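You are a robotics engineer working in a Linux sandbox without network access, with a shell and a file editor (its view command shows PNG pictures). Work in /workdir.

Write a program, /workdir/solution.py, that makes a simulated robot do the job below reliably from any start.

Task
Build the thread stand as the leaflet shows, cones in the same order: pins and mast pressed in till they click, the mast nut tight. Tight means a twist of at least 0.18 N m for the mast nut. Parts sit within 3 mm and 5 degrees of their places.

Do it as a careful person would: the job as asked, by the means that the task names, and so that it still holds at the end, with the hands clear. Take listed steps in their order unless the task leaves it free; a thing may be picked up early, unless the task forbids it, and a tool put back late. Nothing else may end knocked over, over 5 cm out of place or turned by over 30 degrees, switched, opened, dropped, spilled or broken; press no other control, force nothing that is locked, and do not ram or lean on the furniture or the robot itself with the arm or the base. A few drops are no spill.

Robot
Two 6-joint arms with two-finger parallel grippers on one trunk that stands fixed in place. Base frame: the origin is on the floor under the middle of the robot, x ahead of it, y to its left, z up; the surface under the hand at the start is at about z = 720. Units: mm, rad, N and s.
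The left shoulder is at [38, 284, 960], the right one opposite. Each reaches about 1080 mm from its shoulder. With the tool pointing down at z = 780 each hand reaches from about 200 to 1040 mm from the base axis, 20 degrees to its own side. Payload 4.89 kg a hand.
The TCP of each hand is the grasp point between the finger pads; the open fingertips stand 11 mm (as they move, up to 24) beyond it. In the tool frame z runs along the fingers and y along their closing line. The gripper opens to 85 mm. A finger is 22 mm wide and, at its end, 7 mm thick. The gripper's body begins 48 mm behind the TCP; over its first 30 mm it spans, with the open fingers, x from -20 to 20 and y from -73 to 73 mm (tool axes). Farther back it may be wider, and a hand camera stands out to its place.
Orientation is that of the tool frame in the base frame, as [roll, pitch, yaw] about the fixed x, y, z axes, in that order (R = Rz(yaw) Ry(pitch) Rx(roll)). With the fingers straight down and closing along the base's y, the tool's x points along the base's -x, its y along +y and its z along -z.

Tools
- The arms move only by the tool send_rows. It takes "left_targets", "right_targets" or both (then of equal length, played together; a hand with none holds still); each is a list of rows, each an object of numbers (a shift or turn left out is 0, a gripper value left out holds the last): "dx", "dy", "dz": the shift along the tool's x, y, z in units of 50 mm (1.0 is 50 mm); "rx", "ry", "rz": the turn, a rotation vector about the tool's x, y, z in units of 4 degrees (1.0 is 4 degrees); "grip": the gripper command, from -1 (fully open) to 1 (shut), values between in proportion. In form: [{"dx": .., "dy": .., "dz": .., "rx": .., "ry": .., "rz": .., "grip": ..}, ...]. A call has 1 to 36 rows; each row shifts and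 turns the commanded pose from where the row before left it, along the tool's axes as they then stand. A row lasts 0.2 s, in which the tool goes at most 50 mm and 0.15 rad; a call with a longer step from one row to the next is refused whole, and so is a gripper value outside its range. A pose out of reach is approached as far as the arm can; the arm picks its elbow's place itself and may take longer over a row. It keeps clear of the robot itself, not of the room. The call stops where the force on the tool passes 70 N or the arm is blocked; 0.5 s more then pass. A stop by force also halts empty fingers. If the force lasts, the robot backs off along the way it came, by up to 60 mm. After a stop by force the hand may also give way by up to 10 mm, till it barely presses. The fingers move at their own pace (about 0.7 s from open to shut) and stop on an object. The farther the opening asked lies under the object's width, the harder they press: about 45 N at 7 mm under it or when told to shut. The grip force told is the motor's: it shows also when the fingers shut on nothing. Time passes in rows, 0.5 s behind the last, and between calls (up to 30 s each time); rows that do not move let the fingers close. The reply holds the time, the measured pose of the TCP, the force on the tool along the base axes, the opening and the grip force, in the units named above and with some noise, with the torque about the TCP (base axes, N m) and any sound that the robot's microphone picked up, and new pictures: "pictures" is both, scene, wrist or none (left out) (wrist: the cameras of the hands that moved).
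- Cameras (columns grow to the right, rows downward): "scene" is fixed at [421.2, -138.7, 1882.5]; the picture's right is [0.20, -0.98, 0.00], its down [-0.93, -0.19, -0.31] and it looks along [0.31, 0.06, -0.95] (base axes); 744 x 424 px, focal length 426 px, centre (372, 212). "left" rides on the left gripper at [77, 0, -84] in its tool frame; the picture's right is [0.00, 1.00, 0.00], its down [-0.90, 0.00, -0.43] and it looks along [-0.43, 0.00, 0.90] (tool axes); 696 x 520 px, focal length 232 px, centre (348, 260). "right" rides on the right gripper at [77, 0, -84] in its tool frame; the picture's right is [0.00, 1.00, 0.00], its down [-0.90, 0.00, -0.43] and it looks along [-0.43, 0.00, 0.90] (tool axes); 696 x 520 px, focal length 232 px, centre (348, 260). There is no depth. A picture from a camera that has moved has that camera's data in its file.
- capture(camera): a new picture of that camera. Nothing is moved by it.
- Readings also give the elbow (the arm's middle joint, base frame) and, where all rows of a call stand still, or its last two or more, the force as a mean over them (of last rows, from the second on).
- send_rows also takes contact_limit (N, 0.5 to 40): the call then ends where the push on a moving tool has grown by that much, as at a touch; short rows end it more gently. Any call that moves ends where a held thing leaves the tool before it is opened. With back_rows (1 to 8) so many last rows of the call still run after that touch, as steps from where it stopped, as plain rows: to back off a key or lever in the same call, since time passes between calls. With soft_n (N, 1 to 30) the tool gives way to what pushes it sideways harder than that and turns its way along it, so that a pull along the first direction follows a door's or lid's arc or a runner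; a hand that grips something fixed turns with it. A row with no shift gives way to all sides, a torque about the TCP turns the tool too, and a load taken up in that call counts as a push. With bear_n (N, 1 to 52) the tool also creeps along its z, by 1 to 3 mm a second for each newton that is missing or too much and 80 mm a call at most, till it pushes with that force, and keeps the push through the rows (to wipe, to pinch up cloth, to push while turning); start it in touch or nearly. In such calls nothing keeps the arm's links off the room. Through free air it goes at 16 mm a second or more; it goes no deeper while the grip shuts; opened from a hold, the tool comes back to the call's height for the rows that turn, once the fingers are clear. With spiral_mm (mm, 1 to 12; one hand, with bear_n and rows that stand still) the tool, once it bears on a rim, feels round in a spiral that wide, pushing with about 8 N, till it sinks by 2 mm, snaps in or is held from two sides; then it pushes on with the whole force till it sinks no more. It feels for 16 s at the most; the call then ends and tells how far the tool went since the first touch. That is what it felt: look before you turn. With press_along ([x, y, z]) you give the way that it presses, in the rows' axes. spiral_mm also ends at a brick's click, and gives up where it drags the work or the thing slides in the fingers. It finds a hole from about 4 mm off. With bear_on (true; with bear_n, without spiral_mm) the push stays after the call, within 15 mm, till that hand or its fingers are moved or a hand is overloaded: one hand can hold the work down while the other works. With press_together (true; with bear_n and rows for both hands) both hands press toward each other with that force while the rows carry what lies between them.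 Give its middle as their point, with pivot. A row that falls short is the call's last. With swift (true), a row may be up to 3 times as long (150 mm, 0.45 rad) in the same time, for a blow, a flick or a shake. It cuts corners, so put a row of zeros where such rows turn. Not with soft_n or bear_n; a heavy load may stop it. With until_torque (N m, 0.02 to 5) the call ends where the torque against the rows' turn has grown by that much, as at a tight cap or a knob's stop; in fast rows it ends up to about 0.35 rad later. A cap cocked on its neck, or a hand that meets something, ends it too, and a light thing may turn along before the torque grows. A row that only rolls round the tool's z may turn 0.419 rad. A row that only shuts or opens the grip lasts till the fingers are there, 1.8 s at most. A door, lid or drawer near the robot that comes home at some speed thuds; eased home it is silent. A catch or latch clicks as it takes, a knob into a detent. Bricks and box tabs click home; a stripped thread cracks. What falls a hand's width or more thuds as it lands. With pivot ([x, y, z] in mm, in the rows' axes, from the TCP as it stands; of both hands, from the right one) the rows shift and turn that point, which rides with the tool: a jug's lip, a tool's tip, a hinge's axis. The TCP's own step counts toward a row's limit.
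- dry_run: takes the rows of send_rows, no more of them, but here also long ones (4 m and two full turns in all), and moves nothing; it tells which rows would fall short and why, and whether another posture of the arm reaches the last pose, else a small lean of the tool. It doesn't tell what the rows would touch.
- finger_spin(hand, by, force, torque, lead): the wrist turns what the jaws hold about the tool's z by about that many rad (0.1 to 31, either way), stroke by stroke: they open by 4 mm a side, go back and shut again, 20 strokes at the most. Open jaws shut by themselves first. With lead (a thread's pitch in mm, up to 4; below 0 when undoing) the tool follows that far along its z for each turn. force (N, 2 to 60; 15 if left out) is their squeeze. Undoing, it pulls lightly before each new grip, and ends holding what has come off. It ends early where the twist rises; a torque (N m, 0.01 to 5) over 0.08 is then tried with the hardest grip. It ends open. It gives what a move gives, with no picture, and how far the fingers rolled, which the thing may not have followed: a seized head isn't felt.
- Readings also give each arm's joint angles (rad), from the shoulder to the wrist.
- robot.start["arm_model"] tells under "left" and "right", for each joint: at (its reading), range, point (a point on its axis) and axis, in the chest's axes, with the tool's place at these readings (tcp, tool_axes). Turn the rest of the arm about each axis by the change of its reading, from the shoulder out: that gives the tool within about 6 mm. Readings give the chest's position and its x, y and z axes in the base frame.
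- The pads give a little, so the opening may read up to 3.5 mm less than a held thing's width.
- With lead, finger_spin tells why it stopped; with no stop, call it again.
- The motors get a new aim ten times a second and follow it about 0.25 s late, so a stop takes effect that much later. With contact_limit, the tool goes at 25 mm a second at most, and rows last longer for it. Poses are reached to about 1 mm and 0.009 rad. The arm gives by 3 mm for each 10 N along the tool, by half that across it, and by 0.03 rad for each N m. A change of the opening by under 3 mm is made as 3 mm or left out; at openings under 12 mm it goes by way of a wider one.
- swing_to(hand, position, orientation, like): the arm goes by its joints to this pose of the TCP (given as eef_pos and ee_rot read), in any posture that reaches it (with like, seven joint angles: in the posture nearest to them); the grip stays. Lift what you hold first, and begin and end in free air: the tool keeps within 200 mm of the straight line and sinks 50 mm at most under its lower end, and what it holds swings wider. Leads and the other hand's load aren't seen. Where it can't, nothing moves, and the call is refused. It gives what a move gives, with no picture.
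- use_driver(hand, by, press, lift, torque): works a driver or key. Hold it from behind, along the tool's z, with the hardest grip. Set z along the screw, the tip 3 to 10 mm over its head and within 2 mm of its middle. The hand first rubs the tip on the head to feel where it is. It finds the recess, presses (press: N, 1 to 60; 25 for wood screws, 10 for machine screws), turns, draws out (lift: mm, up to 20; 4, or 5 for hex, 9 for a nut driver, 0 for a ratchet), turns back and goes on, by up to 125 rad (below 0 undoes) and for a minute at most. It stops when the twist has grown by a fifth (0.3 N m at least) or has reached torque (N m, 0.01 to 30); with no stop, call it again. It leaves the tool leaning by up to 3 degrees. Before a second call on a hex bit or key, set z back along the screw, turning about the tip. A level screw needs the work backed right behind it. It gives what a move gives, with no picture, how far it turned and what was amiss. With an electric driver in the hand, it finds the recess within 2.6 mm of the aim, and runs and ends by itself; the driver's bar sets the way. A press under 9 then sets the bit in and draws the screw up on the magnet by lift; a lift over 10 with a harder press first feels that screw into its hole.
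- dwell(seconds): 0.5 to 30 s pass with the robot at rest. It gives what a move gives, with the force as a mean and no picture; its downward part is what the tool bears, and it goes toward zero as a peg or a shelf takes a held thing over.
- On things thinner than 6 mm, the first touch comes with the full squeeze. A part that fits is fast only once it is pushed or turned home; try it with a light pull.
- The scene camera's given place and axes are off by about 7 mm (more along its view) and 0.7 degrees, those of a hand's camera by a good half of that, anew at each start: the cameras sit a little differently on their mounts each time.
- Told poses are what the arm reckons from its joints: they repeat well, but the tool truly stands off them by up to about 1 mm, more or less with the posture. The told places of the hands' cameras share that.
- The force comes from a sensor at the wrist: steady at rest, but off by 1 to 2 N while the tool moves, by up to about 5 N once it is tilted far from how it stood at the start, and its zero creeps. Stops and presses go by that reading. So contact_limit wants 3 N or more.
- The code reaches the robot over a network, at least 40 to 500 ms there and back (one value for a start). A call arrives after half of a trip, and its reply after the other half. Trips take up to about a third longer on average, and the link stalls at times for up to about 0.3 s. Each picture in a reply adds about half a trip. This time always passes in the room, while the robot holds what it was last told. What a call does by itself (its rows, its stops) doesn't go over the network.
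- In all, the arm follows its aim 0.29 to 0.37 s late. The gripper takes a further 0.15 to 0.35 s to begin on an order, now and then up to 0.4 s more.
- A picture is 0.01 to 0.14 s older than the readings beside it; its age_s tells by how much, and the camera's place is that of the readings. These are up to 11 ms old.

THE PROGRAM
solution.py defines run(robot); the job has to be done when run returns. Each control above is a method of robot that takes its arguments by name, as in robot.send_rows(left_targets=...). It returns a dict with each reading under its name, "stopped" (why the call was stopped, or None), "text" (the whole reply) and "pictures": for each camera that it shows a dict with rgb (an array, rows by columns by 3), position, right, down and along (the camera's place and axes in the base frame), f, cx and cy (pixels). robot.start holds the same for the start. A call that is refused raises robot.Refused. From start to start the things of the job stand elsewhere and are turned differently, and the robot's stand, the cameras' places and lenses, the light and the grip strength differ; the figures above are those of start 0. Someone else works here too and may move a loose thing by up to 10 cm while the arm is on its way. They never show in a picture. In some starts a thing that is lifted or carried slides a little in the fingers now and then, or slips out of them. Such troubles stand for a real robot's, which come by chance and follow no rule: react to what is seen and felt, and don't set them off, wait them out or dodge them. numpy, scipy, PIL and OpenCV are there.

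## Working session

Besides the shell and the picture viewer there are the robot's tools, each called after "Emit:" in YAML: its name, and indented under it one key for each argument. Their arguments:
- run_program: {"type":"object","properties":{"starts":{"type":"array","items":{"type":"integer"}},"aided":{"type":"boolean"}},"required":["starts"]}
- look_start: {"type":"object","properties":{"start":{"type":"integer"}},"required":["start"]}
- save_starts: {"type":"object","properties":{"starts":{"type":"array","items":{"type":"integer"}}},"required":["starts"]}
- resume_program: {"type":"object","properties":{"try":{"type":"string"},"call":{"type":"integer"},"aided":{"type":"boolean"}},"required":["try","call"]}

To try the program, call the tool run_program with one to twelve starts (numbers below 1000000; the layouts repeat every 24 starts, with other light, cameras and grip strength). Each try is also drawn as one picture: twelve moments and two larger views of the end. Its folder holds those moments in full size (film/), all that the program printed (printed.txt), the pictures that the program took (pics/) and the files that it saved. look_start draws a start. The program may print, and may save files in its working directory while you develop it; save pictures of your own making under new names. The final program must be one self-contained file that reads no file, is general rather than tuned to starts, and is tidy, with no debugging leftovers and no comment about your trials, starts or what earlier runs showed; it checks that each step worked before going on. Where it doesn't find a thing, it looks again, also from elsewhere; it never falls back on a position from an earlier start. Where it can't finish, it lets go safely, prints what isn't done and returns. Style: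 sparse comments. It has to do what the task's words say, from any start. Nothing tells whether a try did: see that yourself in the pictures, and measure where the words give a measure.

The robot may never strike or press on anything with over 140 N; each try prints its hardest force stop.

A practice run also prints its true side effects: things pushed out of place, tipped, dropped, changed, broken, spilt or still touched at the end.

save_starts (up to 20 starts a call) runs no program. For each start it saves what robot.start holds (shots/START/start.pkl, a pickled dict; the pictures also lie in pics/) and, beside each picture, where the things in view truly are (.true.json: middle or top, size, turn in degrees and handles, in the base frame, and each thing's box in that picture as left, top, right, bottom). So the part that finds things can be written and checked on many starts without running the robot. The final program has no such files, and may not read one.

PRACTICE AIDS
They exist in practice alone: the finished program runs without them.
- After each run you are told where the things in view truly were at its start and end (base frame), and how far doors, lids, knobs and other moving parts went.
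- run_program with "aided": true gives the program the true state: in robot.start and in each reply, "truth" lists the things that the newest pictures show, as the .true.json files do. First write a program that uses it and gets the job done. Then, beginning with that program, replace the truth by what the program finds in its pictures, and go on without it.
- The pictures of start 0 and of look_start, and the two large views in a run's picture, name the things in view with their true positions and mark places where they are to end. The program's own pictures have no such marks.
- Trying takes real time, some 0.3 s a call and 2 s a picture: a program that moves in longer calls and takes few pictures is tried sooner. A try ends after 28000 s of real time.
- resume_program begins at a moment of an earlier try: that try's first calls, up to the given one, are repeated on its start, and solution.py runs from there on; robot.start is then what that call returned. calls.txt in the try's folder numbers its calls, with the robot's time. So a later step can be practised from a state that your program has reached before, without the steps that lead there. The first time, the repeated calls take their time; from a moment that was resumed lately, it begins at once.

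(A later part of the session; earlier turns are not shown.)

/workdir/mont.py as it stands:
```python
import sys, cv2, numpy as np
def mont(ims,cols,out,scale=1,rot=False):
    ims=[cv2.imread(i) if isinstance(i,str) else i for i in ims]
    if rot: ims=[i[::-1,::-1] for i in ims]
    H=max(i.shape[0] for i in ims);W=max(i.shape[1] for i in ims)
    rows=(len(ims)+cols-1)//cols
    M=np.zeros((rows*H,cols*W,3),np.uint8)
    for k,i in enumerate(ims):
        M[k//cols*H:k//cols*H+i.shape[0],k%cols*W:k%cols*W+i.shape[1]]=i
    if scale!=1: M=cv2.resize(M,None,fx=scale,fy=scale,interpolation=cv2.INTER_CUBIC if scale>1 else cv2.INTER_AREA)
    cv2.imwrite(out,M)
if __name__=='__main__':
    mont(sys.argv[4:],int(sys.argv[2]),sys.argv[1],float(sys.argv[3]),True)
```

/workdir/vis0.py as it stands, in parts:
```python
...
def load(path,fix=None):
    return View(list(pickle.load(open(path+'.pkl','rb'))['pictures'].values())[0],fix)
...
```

View /workdir/v/a.png

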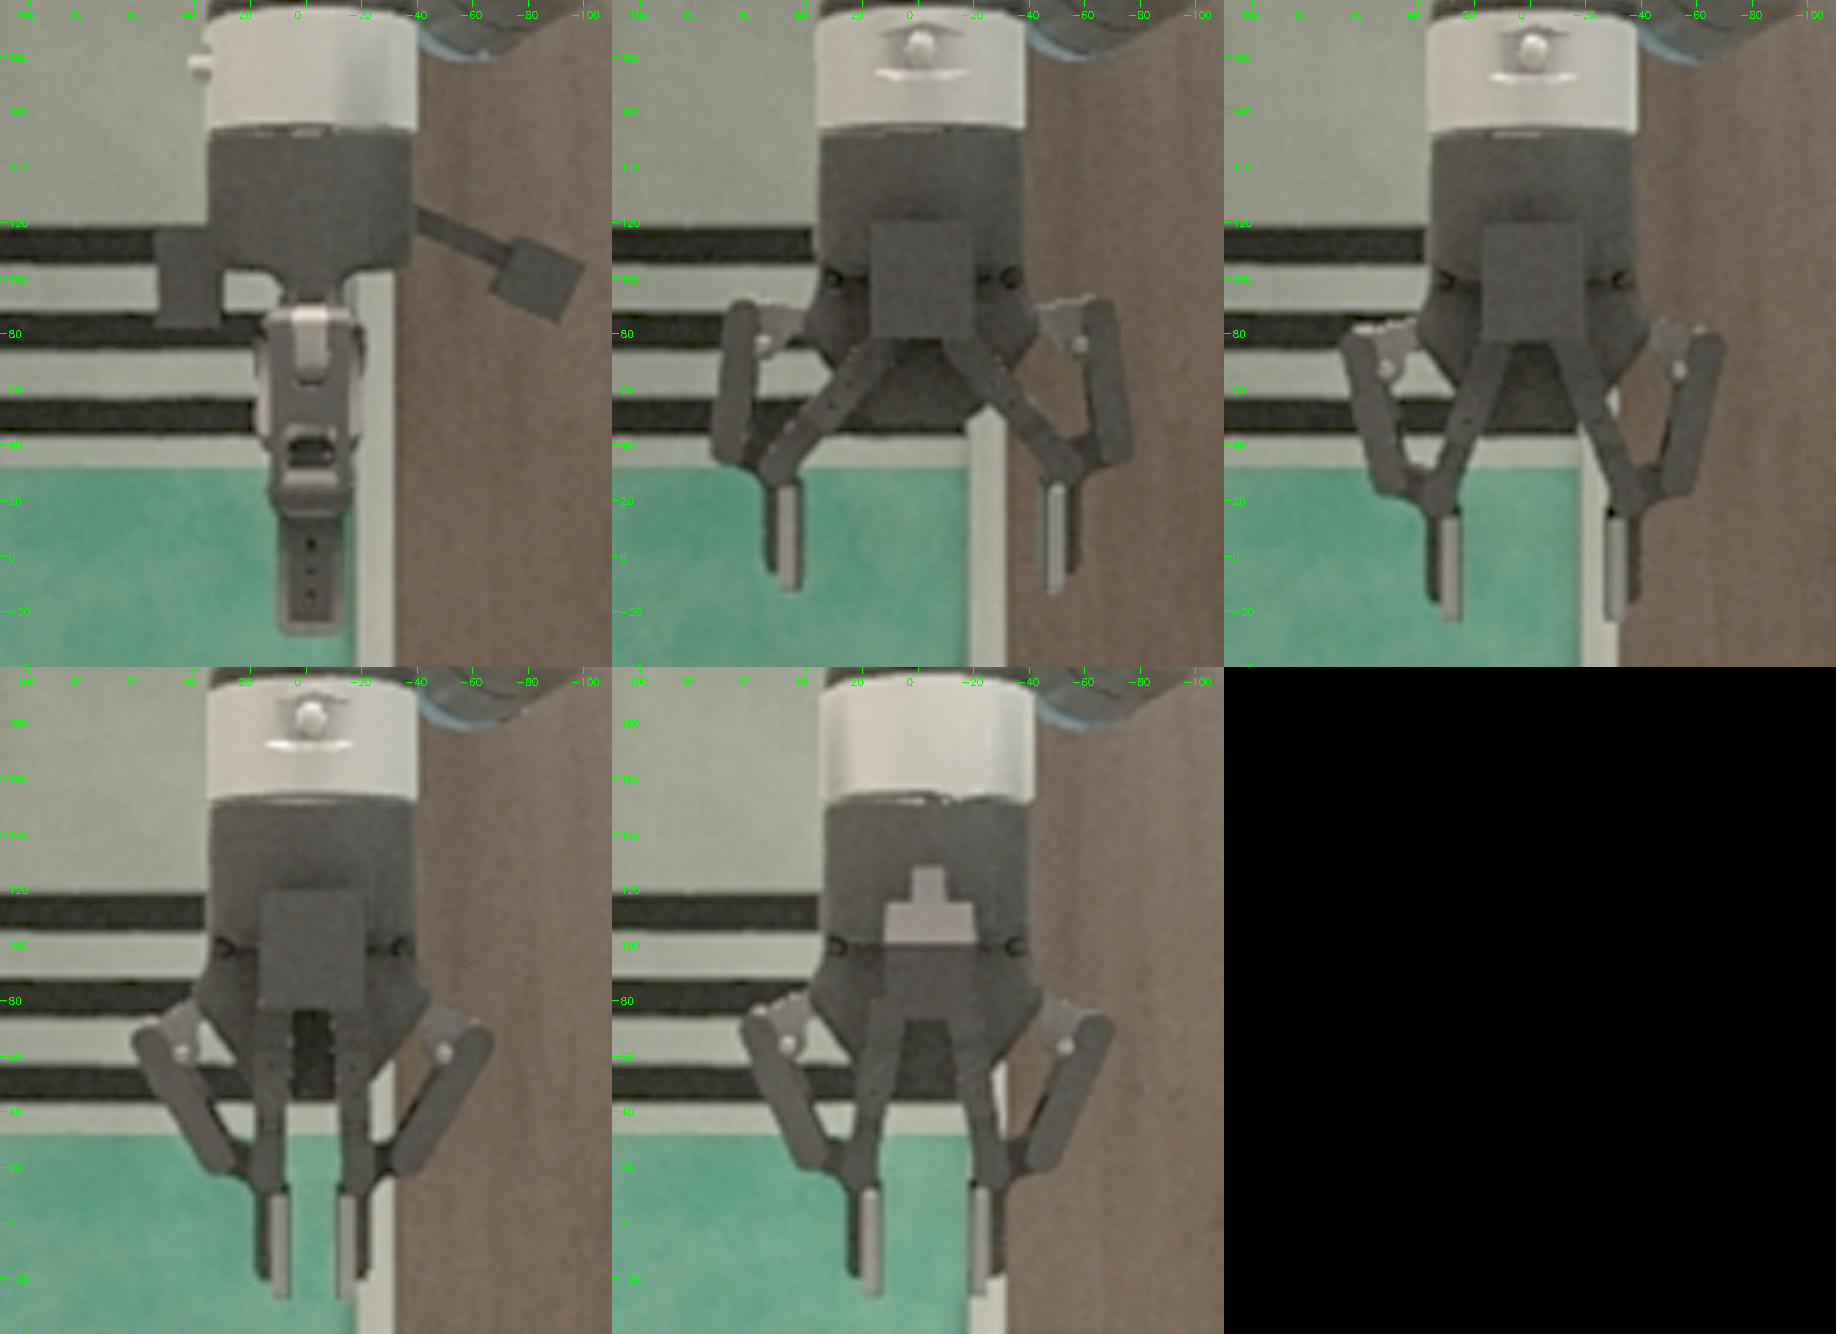

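```bash
cd /workdir
df -h /workdir | tail -1; python - <<'E'
import sys; sys.path.insert(0,'/workdir')
from mont import mont
import cv2
ims=[]
for k in range(24):
    a=cv2.imread(f'/workdir/shots/{k}/pics/000_scene.png')[20:380,90:690].copy(); cv2.putText(a,str(k),(5,25),0,0.9,(0,255,0),2); ims.append(a)
mont(ims,4,'/workdir/v/a.png',0.83)
E
python - <<'E'
import json,pickle
print(open('/workdir/shots/3/pics/000_scene.true.json').read()[:700])
for k in range(24):
    s=pickle.load(open(f'/workdir/shots/{k}/start.pkl','rb'))
    print(k,s['chest position'],s['left_eef_pos'],s['right_eef_pos'],s['pictures']['scene']['position'],s['pictures']['scene']['f'],s['pictures']['left']['f'],s['pictures']['right']['f'])
E
```

```text
/dev/vda        252G  1.7G   80G   3% /
{"time_s": 0.0, "things": [{"name": "felt pad", "centre": [702.0, -354.0, 741.0], "size": [56.0, 56.0, 7.0], "yaw": -14.0, "tilt": 0, "foot_top_z": [738.0, 745.0], "box": [399, 302, 418, 319]}, {"name": "cone holder", "centre": [665.0, 258.0, 740.0], "size": [42.0, 42.0, 40.0], "yaw": 109.0, "tilt": 0, "foot_top_z": [720.0, 760.0], "box": [270, 196, 282, 211]}, {"name": "brown thread cone", "centre": [994.0, 20.0, 778.0], "size": [59.0, 59.0, 116.0], "yaw": 61.0, "tilt": 0, "foot_top_z": [720.0, 836.0], "box": [383, 169, 400, 199]}, {"name": "felt pad", "centre": [680.0, -441.0, 741.0], "size": [56.0, 56.0, 7.0], "yaw": -14.0, "tilt": 0, "foot_top_z": [738.0, 745.0], "box": [415, 325, 434, 3
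0 [-0.0, 0.1, 960.1] [569.5, 203.5, 1017.5] [603.4, -386.6, 1002.3] [ 421.2 -138.7 1882.5] 426.3 231.6 231.6
1 [0.1, -0.2, 960.0] [559.4, 218.8, 1065.5] [561.4, -222.0, 989.4] [ 460.5 -301.  1779.9] 382.7 231.6 231.6
2 [0.0, -0.0, 959.8] [615.2, 340.1, 1003.4] [668.3, -266.1, 979.8] [ 586.5 -587.2 1637.6] 348.5 231.6 231.6
3 [-0.0, 0.1, 960.1] [522.9, 201.7, 1018.1] [722.8, -354.9, 964.3] [  71.2 -898.4 2332.3] 582.5 231.6 231.6
4 [-0.0, 0.0, 960.0] [723.0, 344.3, 1006.7] [543.2, -253.3, 989.4] [ 553.3 -166.1 1826.6] 410.2 231.6 231.6
5 [0.1, -0.0, 960.0] [542.7, 282.9, 1003.3] [686.5, -313.5, 998.5] [ 484.7  173.5 1851.4] 489.8 231.6 231.6
6 [-0.1, 0.1, 960.1] [636.8, 329.7, 969.7] [629.0, -299.4, 1006.8] [ 291.2   49.2 1892.8] 521.5 231.6 231.6
7 [-0.1, 0.1, 960.0] [542.7, 284.5, 1004.3] [552.1, -95.0, 999.6] [ 456.5   48.5 1862.7] 422.2 231.6 231.6
8 [0.2, -0.1, 959.9] [538.3, 155.9, 977.2] [364.2, -644.4, 1049.8] [ 431.2   37.8 1965. ] 582.5 231.6 231.6
9 [-0.2, 0.1, 959.9] [542.4, 245.7, 1036.0] [535.5, -166.3, 1005.3] [ 452.1 -204.6 1846. ] 384.3 231.6 231.6
10 [-0.2, 0.1, 960.0] [705.6, 231.2, 967.2] [381.9, -634.0, 1009.5] [ 249.8  -89.6 2256.2] 582.5 231.6 231.6
11 [-0.0, 0.1, 960.0] [659.6, 184.9, 1029.3] [521.8, -204.1, 1020.9] [ 483.1 -320.4 1934.2] 410.6 231.6 231.6
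12 [-0.0, 0.1, 960.0] [625.9, 130.4, 974.6] [626.0, -470.4, 1013.0] [ 348.5  515.  1696.4] 404.9 231.6 231.6
13 [-0.1, 0.2, 960.0] [725.2, 293.0, 962.4] [597.0, -341.0, 1047.1] [   99.6 -1349.2  1873.6] 582.5 231.6 231.6
14 [0.1, -0.0, 960.0] [518.9, 212.1, 1033.2] [704.3, -205.5, 982.5] [ 420.6  632.8 1598.7] 502.9 231.6 231.6
15 [-0.1, -0.1, 959.9] [674.7, 268.1, 1023.3] [670.6, -407.0, 1013.8] [ 323.2  -51.4 1850.5] 582.5 231.6 231.6
16 [-0.0, -0.1, 959.9] [583.4, 173.4, 1063.9] [651.3, -410.1, 962.2] [ 474.9  -53.1 1885.7] 449.6 231.6 231.6
17 [-0.1, -0.1, 960.2] [671.3, 228.3, 1031.8] [662.4, -295.6, 1042.8] [ 526.3  -32.3 1854.5] 543.1 231.6 231.6
18 [-0.1, -0.0, 960.1] [559.6, 315.6, 1029.9] [579.0, -182.3, 1065.6] [ 494.8   61.  1805.1] 458.1 231.6 231.6
19 [0.0, 0.0, 960.1] [640.3, 240.0, 1058.1] [674.9, -427.7, 1029.8] [ 429.1  -29.3 1783.3] 522.2 231.6 231.6
20 [-0.0, 0.1, 960.0] [681.9, 243.8, 1032.0] [661.8, -249.1, 1057.8] [ 268.4  734.1 1961.7] 582.5 231.6 231.6
21 [0.0, 0.0, 960.1] [624.9, 307.5, 980.4] [514.9, -221.5, 1069.3] [ 420.8 -218.4 1884.7] 460.7 231.6 231.6
22 [0.1, -0.2, 960.1] [658.6, 309.0, 999.6] [696.0, -290.8, 963.0] [ 109.3  657.1 1389.6] 572.8 231.6 231.6
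23 [0.0, -0.1, 959.9] [531.4, 275.0, 963.2] [549.9, -268.0, 1039.9] [ 415.5 -303.4 2221.1] 582.5 231.6 231.6
```

View /workdir/v/a.png

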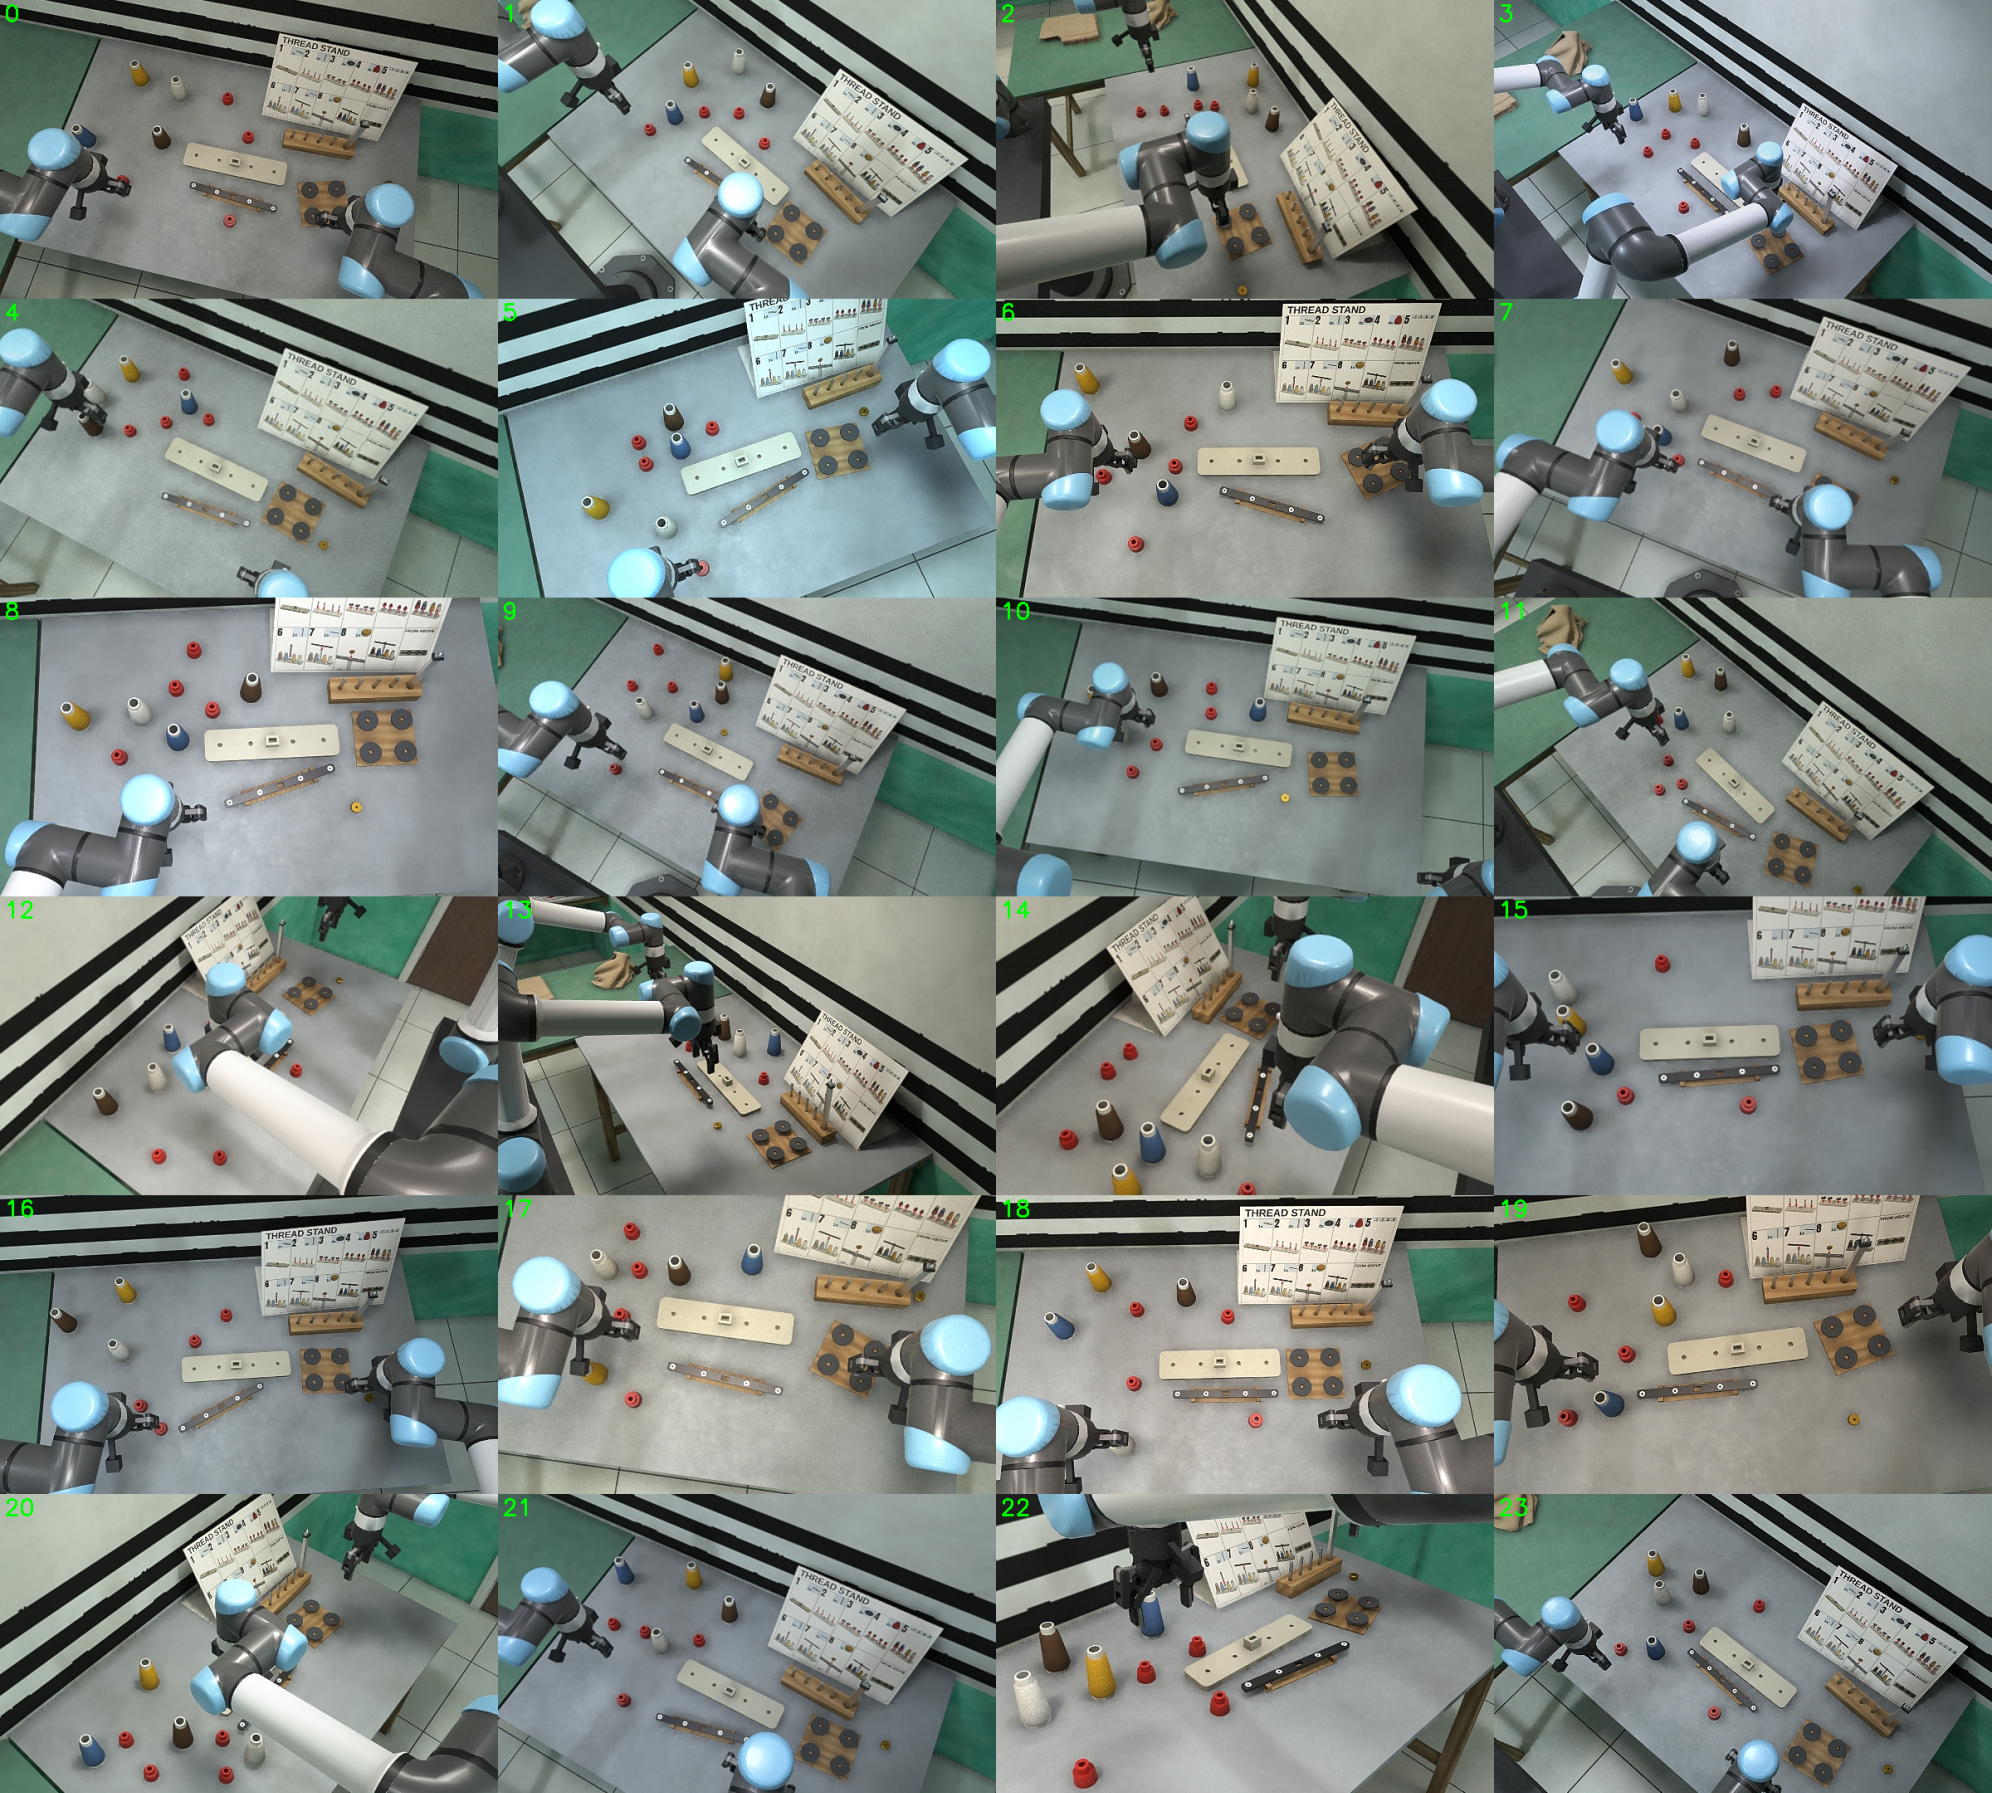

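```bash
mkdir -p /workdir/src && cd /workdir && cat > src/a_motion.py <<'E'
"""Builds the thread stand: pins, pads, holders, cones, mast, guide, nut."""
import itertools
from dataclasses import dataclass, field

import cv2
import numpy as np
from scipy.ndimage import gaussian_filter1d, map_coordinates
from scipy.optimize import least_squares
from scipy.spatial.transform import Rotation

UP = np.array([0.0, 0.0, 1.0])
norm = np.linalg.norm


class Trouble(Exception):
    """A step did not work out; the message says what was seen or felt."""


def unit(v):
    return v / np.maximum(norm(v, axis=-1, keepdims=True), 1e-9)


def wrap(angle, period=2 * np.pi):
    return (angle + period / 2) % period - period / 2


def spin(yaw):
    c, s = np.cos(yaw), np.sin(yaw)
    return np.array([[c, -s, 0], [s, c, 0], [0, 0, 1.0]])


def heading(yaw):
    return np.stack([np.cos(yaw), np.sin(yaw), 0 * yaw], -1)


# ---------------------------------------------------------------- arms
# A pose is [x, y, z, yaw, tilt]. The jaws always close along a level line;
# tilt swings the fingers about that line, towards the heading yaw.

SHOULDER, OFFSET, UPPER, FORE, WRIST, HAND = (60, 420, 960), 134, 425, 392, 100, 242
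MAX_STRETCH, MAX_ROLL = 814, np.radians(171)


def tool_axes(q):
    ahead, tilt = heading(q[..., 3]), q[..., 4:5]
    x = -ahead * np.cos(tilt) - UP * np.sin(tilt)
    z = ahead * np.sin(tilt) - UP * np.cos(tilt)
    return np.stack([x, np.cross(z, x), z], -1)


def between(a, b, step=45.0, turn=0.13):
    """The poses after a, up to b."""
    d = b - a
    n = max(1, int(np.ceil(max(norm(d[:3]) / step, norm(d[3:]) / turn))))
    return a + d * np.arange(1, n + 1)[:, None] / n


def moved(q, shift):
    return q + np.r_[shift, 0, 0]


class Arm:
    def __init__(self, robot, side):
        self.robot, self.side = robot, side
        self.sign = 1 if side == "left" else -1
        self.shoulder = np.array(SHOULDER) * [1.0, self.sign, 1]
        self.camera_fix = np.zeros(6)
        self.held = None
        self.read(robot.start)
        self.sync()

    def read(self, reply):
        self.reply = reply
        get = lambda name: np.array(reply[f"{self.side}_{name}"], float)
        self.p, self.R = get("eef_pos"), Rotation.from_euler("xyz", get("ee_rot")).as_matrix()
        self.force, self.torque = get("ft_force"), get("wrist_torque")
        self.width, self.squeeze = float(get("grip_width")), float(get("gripper_force"))
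        pan, *_, roll = get("joint angles")
        yaw = np.arctan2(-self.R[0, 1], self.R[1, 1])
        tilt = np.arctan2(-self.R[2, 0], -self.R[2, 2])
        self.q = np.r_[self.p, pan - roll + wrap(yaw - pan + roll), tilt]
        return reply

    def sync(self):
        self.aim, self.aim_axes = self.q.copy(), self.R

    def links(self, q):
        """Joint places for poses q, with how far the arm is stretched and the wrist rolled."""
        axes = tool_axes(q)
        x, z = axes[..., 0], axes[..., 2]
        wrist = q[..., :3] - HAND * z
        d = wrist - self.shoulder
        radius = np.maximum(norm(d[..., :2], axis=-1), OFFSET)
        pan = np.arctan2(d[..., 1], d[..., 0]) + self.sign * np.arcsin(OFFSET / radius)
        out, left = heading(pan), heading(pan + np.pi / 2)
        link = unit(np.cross(z, left))
        bend = wrist - WRIST * link
        a, b = ((bend - self.shoulder) * out).sum(-1), bend[..., 2] - self.shoulder[2]
        stretch = np.hypot(a, b)
        cosine = (UPPER ** 2 + stretch ** 2 - FORE ** 2) / (2 * UPPER * stretch)
        rise = np.arctan2(b, a) + np.arccos(np.clip(cosine, -1, 1))
        elbow = self.shoulder + UPPER * (out * np.cos(rise)[..., None] + UP * np.sin(rise)[..., None])
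        roll = np.arctan2((np.cross(-link, x) * z).sum(-1), (-link * x).sum(-1))
        roll = pan - q[..., 3] + wrap(roll - pan + q[..., 3])
        ok = (stretch < MAX_STRETCH) & (a > 220) & (abs(roll) < MAX_ROLL)
        ok &= abs((z * left).sum(-1)) < 0.8
        return dict(axes=axes, wrist=wrist, bend=bend, elbow=elbow, link=link,
                    outward=left * self.sign, stretch=stretch, roll=roll, ok=ok)

    def bearing(self, point):
        d = np.asarray(point)[:2] - self.shoulder[:2]
        return np.arctan2(d[1], d[0])

    def rows(self, poses):
        rows = []
        for q in poses:
            axes = tool_axes(q)
            shift = self.aim_axes.T @ (q[:3] - self.aim[:3]) / 50
            turn = Rotation.from_matrix(self.aim_axes.T @ axes).as_rotvec(degrees=True) / 4
            rows.append(dict(zip(("dx", "dy", "dz", "rx", "ry", "rz"), map(float, np.r_[shift, turn]))))
            self.aim, self.aim_axes = q.copy(), axes
        return rows

    def send(self, rows, **options):
        reply = self.read(self.robot.send_rows(**{f"{self.side}_targets": rows}, **options))
        if reply["stopped"]:
            self.sync()
        return reply["stopped"]

    def follow(self, *corners, step=45.0, width=None, **options):
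        """Goes through the corners; returns why it was stopped, or None."""
        corners = [self.aim, *corners]
        poses = np.concatenate([between(a, b, step) for a, b in zip(corners, corners[1:])])
        for start in range(0, len(poses), 36):
            rows = self.rows(poses[start:start + 36])
            if width is not None:
                rows[0]["grip"] = 1 - width / 42.5
            if self.send(rows, **options):
                return self.reply["stopped"]

    def shift(self, vector, **options):
        return self.follow(moved(self.aim, vector), **options)

    def jaws(self, width):
        self.read(self.robot.send_rows(**{f"{self.side}_targets": [{"grip": 1 - width / 42.5}]}))

    def settle(self, target, point=np.zeros(3), within=0.35):
        """Brings a point that rides with the tool (tool axes) over the target."""
        for _ in range(6):
            miss = (target - self.p - self.R @ point) * [1, 1, 0]
            if norm(miss) < within:
                break
            self.shift(miss if norm(miss) > 1.5 else 0.7 * miss)

    def picture(self):
        return self.robot.capture(camera=self.side)["pictures"][self.side]
E
cat > dev.py <<'E'
"""dev helpers: recording robot, loading logs"""
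import pickle, json, glob, os, sys, numpy as np, cv2
class Rec:
    def __init__(s,robot):
        s.r=robot; s.start=robot.start; s.Refused=robot.Refused; s.f=open('log.pkl','wb'); s.n=0; s.put('start',{},robot.start)
    def put(s,name,kw,rep):
        rep=dict(rep)
        if rep.get('pictures'):
            rep['pictures']={k:{**p,'rgb':cv2.imencode('.png',p['rgb'])[1]} for k,p in rep['pictures'].items()}
        pickle.dump((name,kw,rep),s.f); s.f.flush()
    def __getattr__(s,name):
        fn=getattr(s.r,name)
        def call(**kw):
            rep=fn(**kw); s.n+=1; s.put(name,kw,rep); return rep
        return call
def rundir(run):
    return run if os.path.isdir(str(run)) else glob.glob(f'/workdir/runs/{int(run):03d}_*')[0]
def log(run):
    out=[]; f=open(rundir(run)+'/log.pkl','rb')
    while True:
        try: out.append(pickle.load(f))
        except Exception: return out
def pic(p):
    return {**p,'rgb':cv2.imdecode(p['rgb'],1)}
E
cat > solution.py <<'E'
import sys
sys.path.insert(0,'/workdir')
exec(open('/workdir/src/a_motion.py').read())
import dev
def run(robot):
    robot=dev.Rec(robot)
    A={s:Arm(robot,s) for s in ('left','right')}
    truth=list(robot.start['truth'])
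    park=lambda a: a.follow(np.array([480,a.sign*600,1090,0,0.]))
    for a in A.values():
        a.follow(np.r_[a.p[:2],1070,0,0],np.array([480,a.sign*600,1090,0,0.]))
    print(robot.capture(camera='scene').keys())
    for a in A.values():
        for x,y in ((640,430),(860,400),(790,90),(620,90)):
            q=np.array([x,a.sign*y,1060,0,0.]); st=a.follow(q)
            r=robot.capture(camera=a.side); truth+=r.get('truth',[])
            L=a.links(q); print(a.side,st,np.round(a.q-q,3),L['ok'],L['stretch'].round(),L['roll'].round(3),a.reply[a.side+'_joint angles'],L['elbow'].round(),a.reply[a.side+'_elbow'])
        g=[t for t in truth if t['name']=='thread guide']
        g=np.array(g[0]['centre']) if g else np.array([660,0,743.])
        d=g-a.shoulder; d[2]=0; c=a.shoulder+d*min(1,740/norm(d)); b=a.bearing(g)
        for yaw,tilt,z in ((0,0,930),(0,0.45,900),(1.5,0.1,900),(2.8,0,940),(-1.5,0.1,900),(-0.3,-0.25,900)):
            q=np.r_[c[:2],z,b+yaw,tilt]; st=a.follow(q); robot.capture(camera=a.side)
            L=a.links(q); print(a.side,st,np.round(a.q-q,3),L['ok'],L['stretch'].round(),L['roll'].round(3),a.reply[a.side+'_joint angles'])
        a.follow(np.r_[c[:2],1060,0,0]); park(a)
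E
```

```text
(no output)
```

Emit:
run_program:
  starts: [24]
  aided: true

```text
start 24: the program ran to its end; ended at 76 s after 47 calls; force stops 0; side effects: none; picture: runs/011_start24/film.png
truly, at the start (base frame, mm): felt pad middle [677.0, -364.0, 741.0], turned 15.0 degrees; cone holder middle [655.0, 275.0, 740.0], turned -60.0 degrees; brown thread cone middle [821.0, 183.0, 778.0], turned -34.0 degrees; felt pad middle [701.0, -450.0, 741.0], turned 15.0 degrees; cone holder middle [605.0, -104.0, 740.0], turned 53.0 degrees; blue thread cone middle [769.0, 436.0, 778.0], turned -121.0 degrees; felt pad middle [760.0, -341.0, 741.0], turned 15.0 degrees; cone holder middle [1036.0, -1.0, 740.0], turned -32.0 degrees; yellow thread cone middle [1042.0, 328.0, 778.0], turned -151.0 degrees; felt pad middle [783.0, -428.0, 741.0], turned 15.0 degrees; cone holder middle [904.0, -104.0, 740.0], turned 177.0 degrees; white thread cone middle [1012.0, 174.0, 778.0], turned 77.0 degrees; thread guide middle [681.0, -98.0, 743.0], turned -94.0 degrees; spool pin middle [926.0, -250.0, 771.0], turned 2.0 degrees; spool pin middle [927.0, -295.0, 771.0], turned 2.0 degrees; spool pin middle [928.0, -340.0, 771.0], turned 2.0 degrees
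truly, at the end (base frame, mm): felt pad middle [677.0, -364.0, 741.0], turned 15.0 degrees; cone holder middle [655.0, 275.0, 740.0], turned -60.0 degrees; brown thread cone middle [821.0, 183.0, 778.0], turned -34.0 degrees; felt pad middle [701.0, -450.0, 741.0], turned 15.0 degrees; cone holder middle [605.0, -104.0, 740.0], turned 53.0 degrees; blue thread cone middle [769.0, 436.0, 778.0], turned -121.0 degrees; felt pad middle [760.0, -341.0, 741.0], turned 15.0 degrees; cone holder middle [1036.0, -1.0, 740.0], turned -32.0 degrees; yellow thread cone middle [1042.0, 328.0, 778.0], turned -151.0 degrees; felt pad middle [783.0, -428.0, 741.0], turned 15.0 degrees; cone holder middle [904.0, -104.0, 740.0], turned 177.0 degrees; white thread cone middle [1012.0, 174.0, 778.0], turned 77.0 degrees; thread guide middle [681.0, -98.0, 743.0], turned -94.0 degrees; spool pin middle [926.0, -250.0, 771.0], turned 2.0 degrees; spool pin middle [927.0, -295.0, 771.0], turned 2.0 degrees; spool pin middle [928.0, -340.0, 771.0], turned 2.0 degrees
5, 1.571, -0.253] [ 137.  440. 1377.] [139.2, 432.9, 1376.9]
left None [ 0.1    0.6   -0.5    0.    -0.003] True 769.0 0.143 [-0.143, 0.784, 0.0, 0.682, 1.464, 1.573, -0.145] [ 356.  463. 1262.] [358.1, 455.9, 1261.1]
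left None [-0.7    0.4   -0.1    0.001 -0.   ] True 770.0 -0.257 [0.257, 0.78, 0.0, 0.688, 1.468, 1.574, 0.257] [ 350.  344. 1261.] [348.1, 336.9, 1262.0]
left None [-0.3 -0.9  0.1 -0.  -0. ] True 636.0 -0.325 [0.326, 0.356, 0.0, 1.358, 1.714, 1.571, 0.326] [ 200.  373. 1358.] [198.0, 366.1, 1358.0]
left None [-0.659 -0.594 -0.1    0.001 -0.004] True 663.0 0.182 [0.515, 0.651, 0.0, 1.248, 1.894, 1.574, -0.18]
left None [-0.259 -0.194  0.     0.003 -0.001] True 542.0 0.192 [0.483, 0.557, 0.0, 1.691, 2.688, 1.48, -0.19]
left None [-0.359 -0.394  0.3    0.003  0.003] True 651.0 -1.349 [0.548, 0.675, 0.0, 1.295, 1.99, 1.672, 1.354]
left None [-0.259 -0.594 -0.4   -6.285 -0.   ] True 666.0 -2.618 [0.515, 0.641, 0.0, 1.237, 1.88, 1.573, 2.618]
left None [-8.590e-01  6.000e-03 -1.300e+00  6.283e+00 -2.000e-03] True 652.0 1.716 [0.482, 0.67, 0.0, 1.299, 1.957, 1.475, -1.716]
left None [-0.759 -0.394 -1.3   -0.002  0.003] True 716.0 0.434 [0.55, 0.81, 0.0, 1.011, 1.597, 1.679, -0.435]
right None [-0.1 -1.2  0.8  0.  -0. ] True 577.0 -0.25 [-0.253, 0.188, 0.0, 1.573, 1.761, 1.569, -0.253] [ 137. -440. 1377.] [139.0, -433.0, 1376.9]
right None [-0.4   -0.9    0.7   -0.    -0.004] True 769.0 -0.143 [-0.145, 0.782, 0.0, 0.682, 1.461, 1.569, -0.145] [ 356. -463. 1262.] [358.0, -455.7, 1261.0]
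right None [-0.8   -0.5    0.8   -0.    -0.002] True 770.0 0.257 [0.257, 0.782, 0.0, 0.684, 1.464, 1.571, 0.257] [ 350. -344. 1261.] [348.1, -336.9, 1261.9]
right None [ 0.4   -0.1    1.1   -0.    -0.002] True 636.0 0.325 [0.325, 0.358, 0.0, 1.354, 1.71, 1.569, 0.325] [ 200. -373. 1358.] [199.2, -366.0, 1358.1]
right None [0.4   0.    0.2   0.003 0.005] True 624.0 -0.193 [0.284, 0.553, 0.0, 1.408, 1.967, 1.567, -0.197]
right None [0.1   0.2   0.2   0.001 0.004] True 502.0 -0.205 [0.251, 0.48, 0.0, 1.822, 2.747, 1.471, -0.206]
right None [0.1   0.7   0.2   0.004 0.003] True 613.0 -1.728 [0.251, 0.583, 0.0, 1.443, 2.011, 1.47, -1.733]
right None [ 0.1    0.6    0.3    0.002 -0.003] False 627.0 -2.993 [0.286, 0.545, 0.0, 1.395, 1.943, 1.571, -2.995]
right None [-0.3    0.5   -0.9   -0.001  0.001] True 612.0 1.34 [0.321, 0.585, 0.0, 1.454, 2.065, 1.669, 1.342]
right None [ 0.2    0.1   -0.4   -0.001  0.007] True 678.0 0.096 [0.276, 0.703, 0.0, 1.194, 1.656, 1.543, 0.094]
```

```bash
cd /workdir && python - <<'E'
import re
s=open('src/a_motion.py').read()
s=s.replace('pan, *_, roll = get("joint angles")','pan, *_, roll = -self.sign * get("joint angles")')
open('src/a_motion.py','w').write(s)
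s=open('solution.py').read()
s=re.sub(r'\n +L=a.links\(q\); print.*','',s).replace("    print(robot.capture(camera='scene').keys())\n","    robot.capture(camera='scene')\n").replace("(2.8,0,940)","(2.6,0,940)")
open('solution.py','w').write(s)
E
```

```text
(no output)
```

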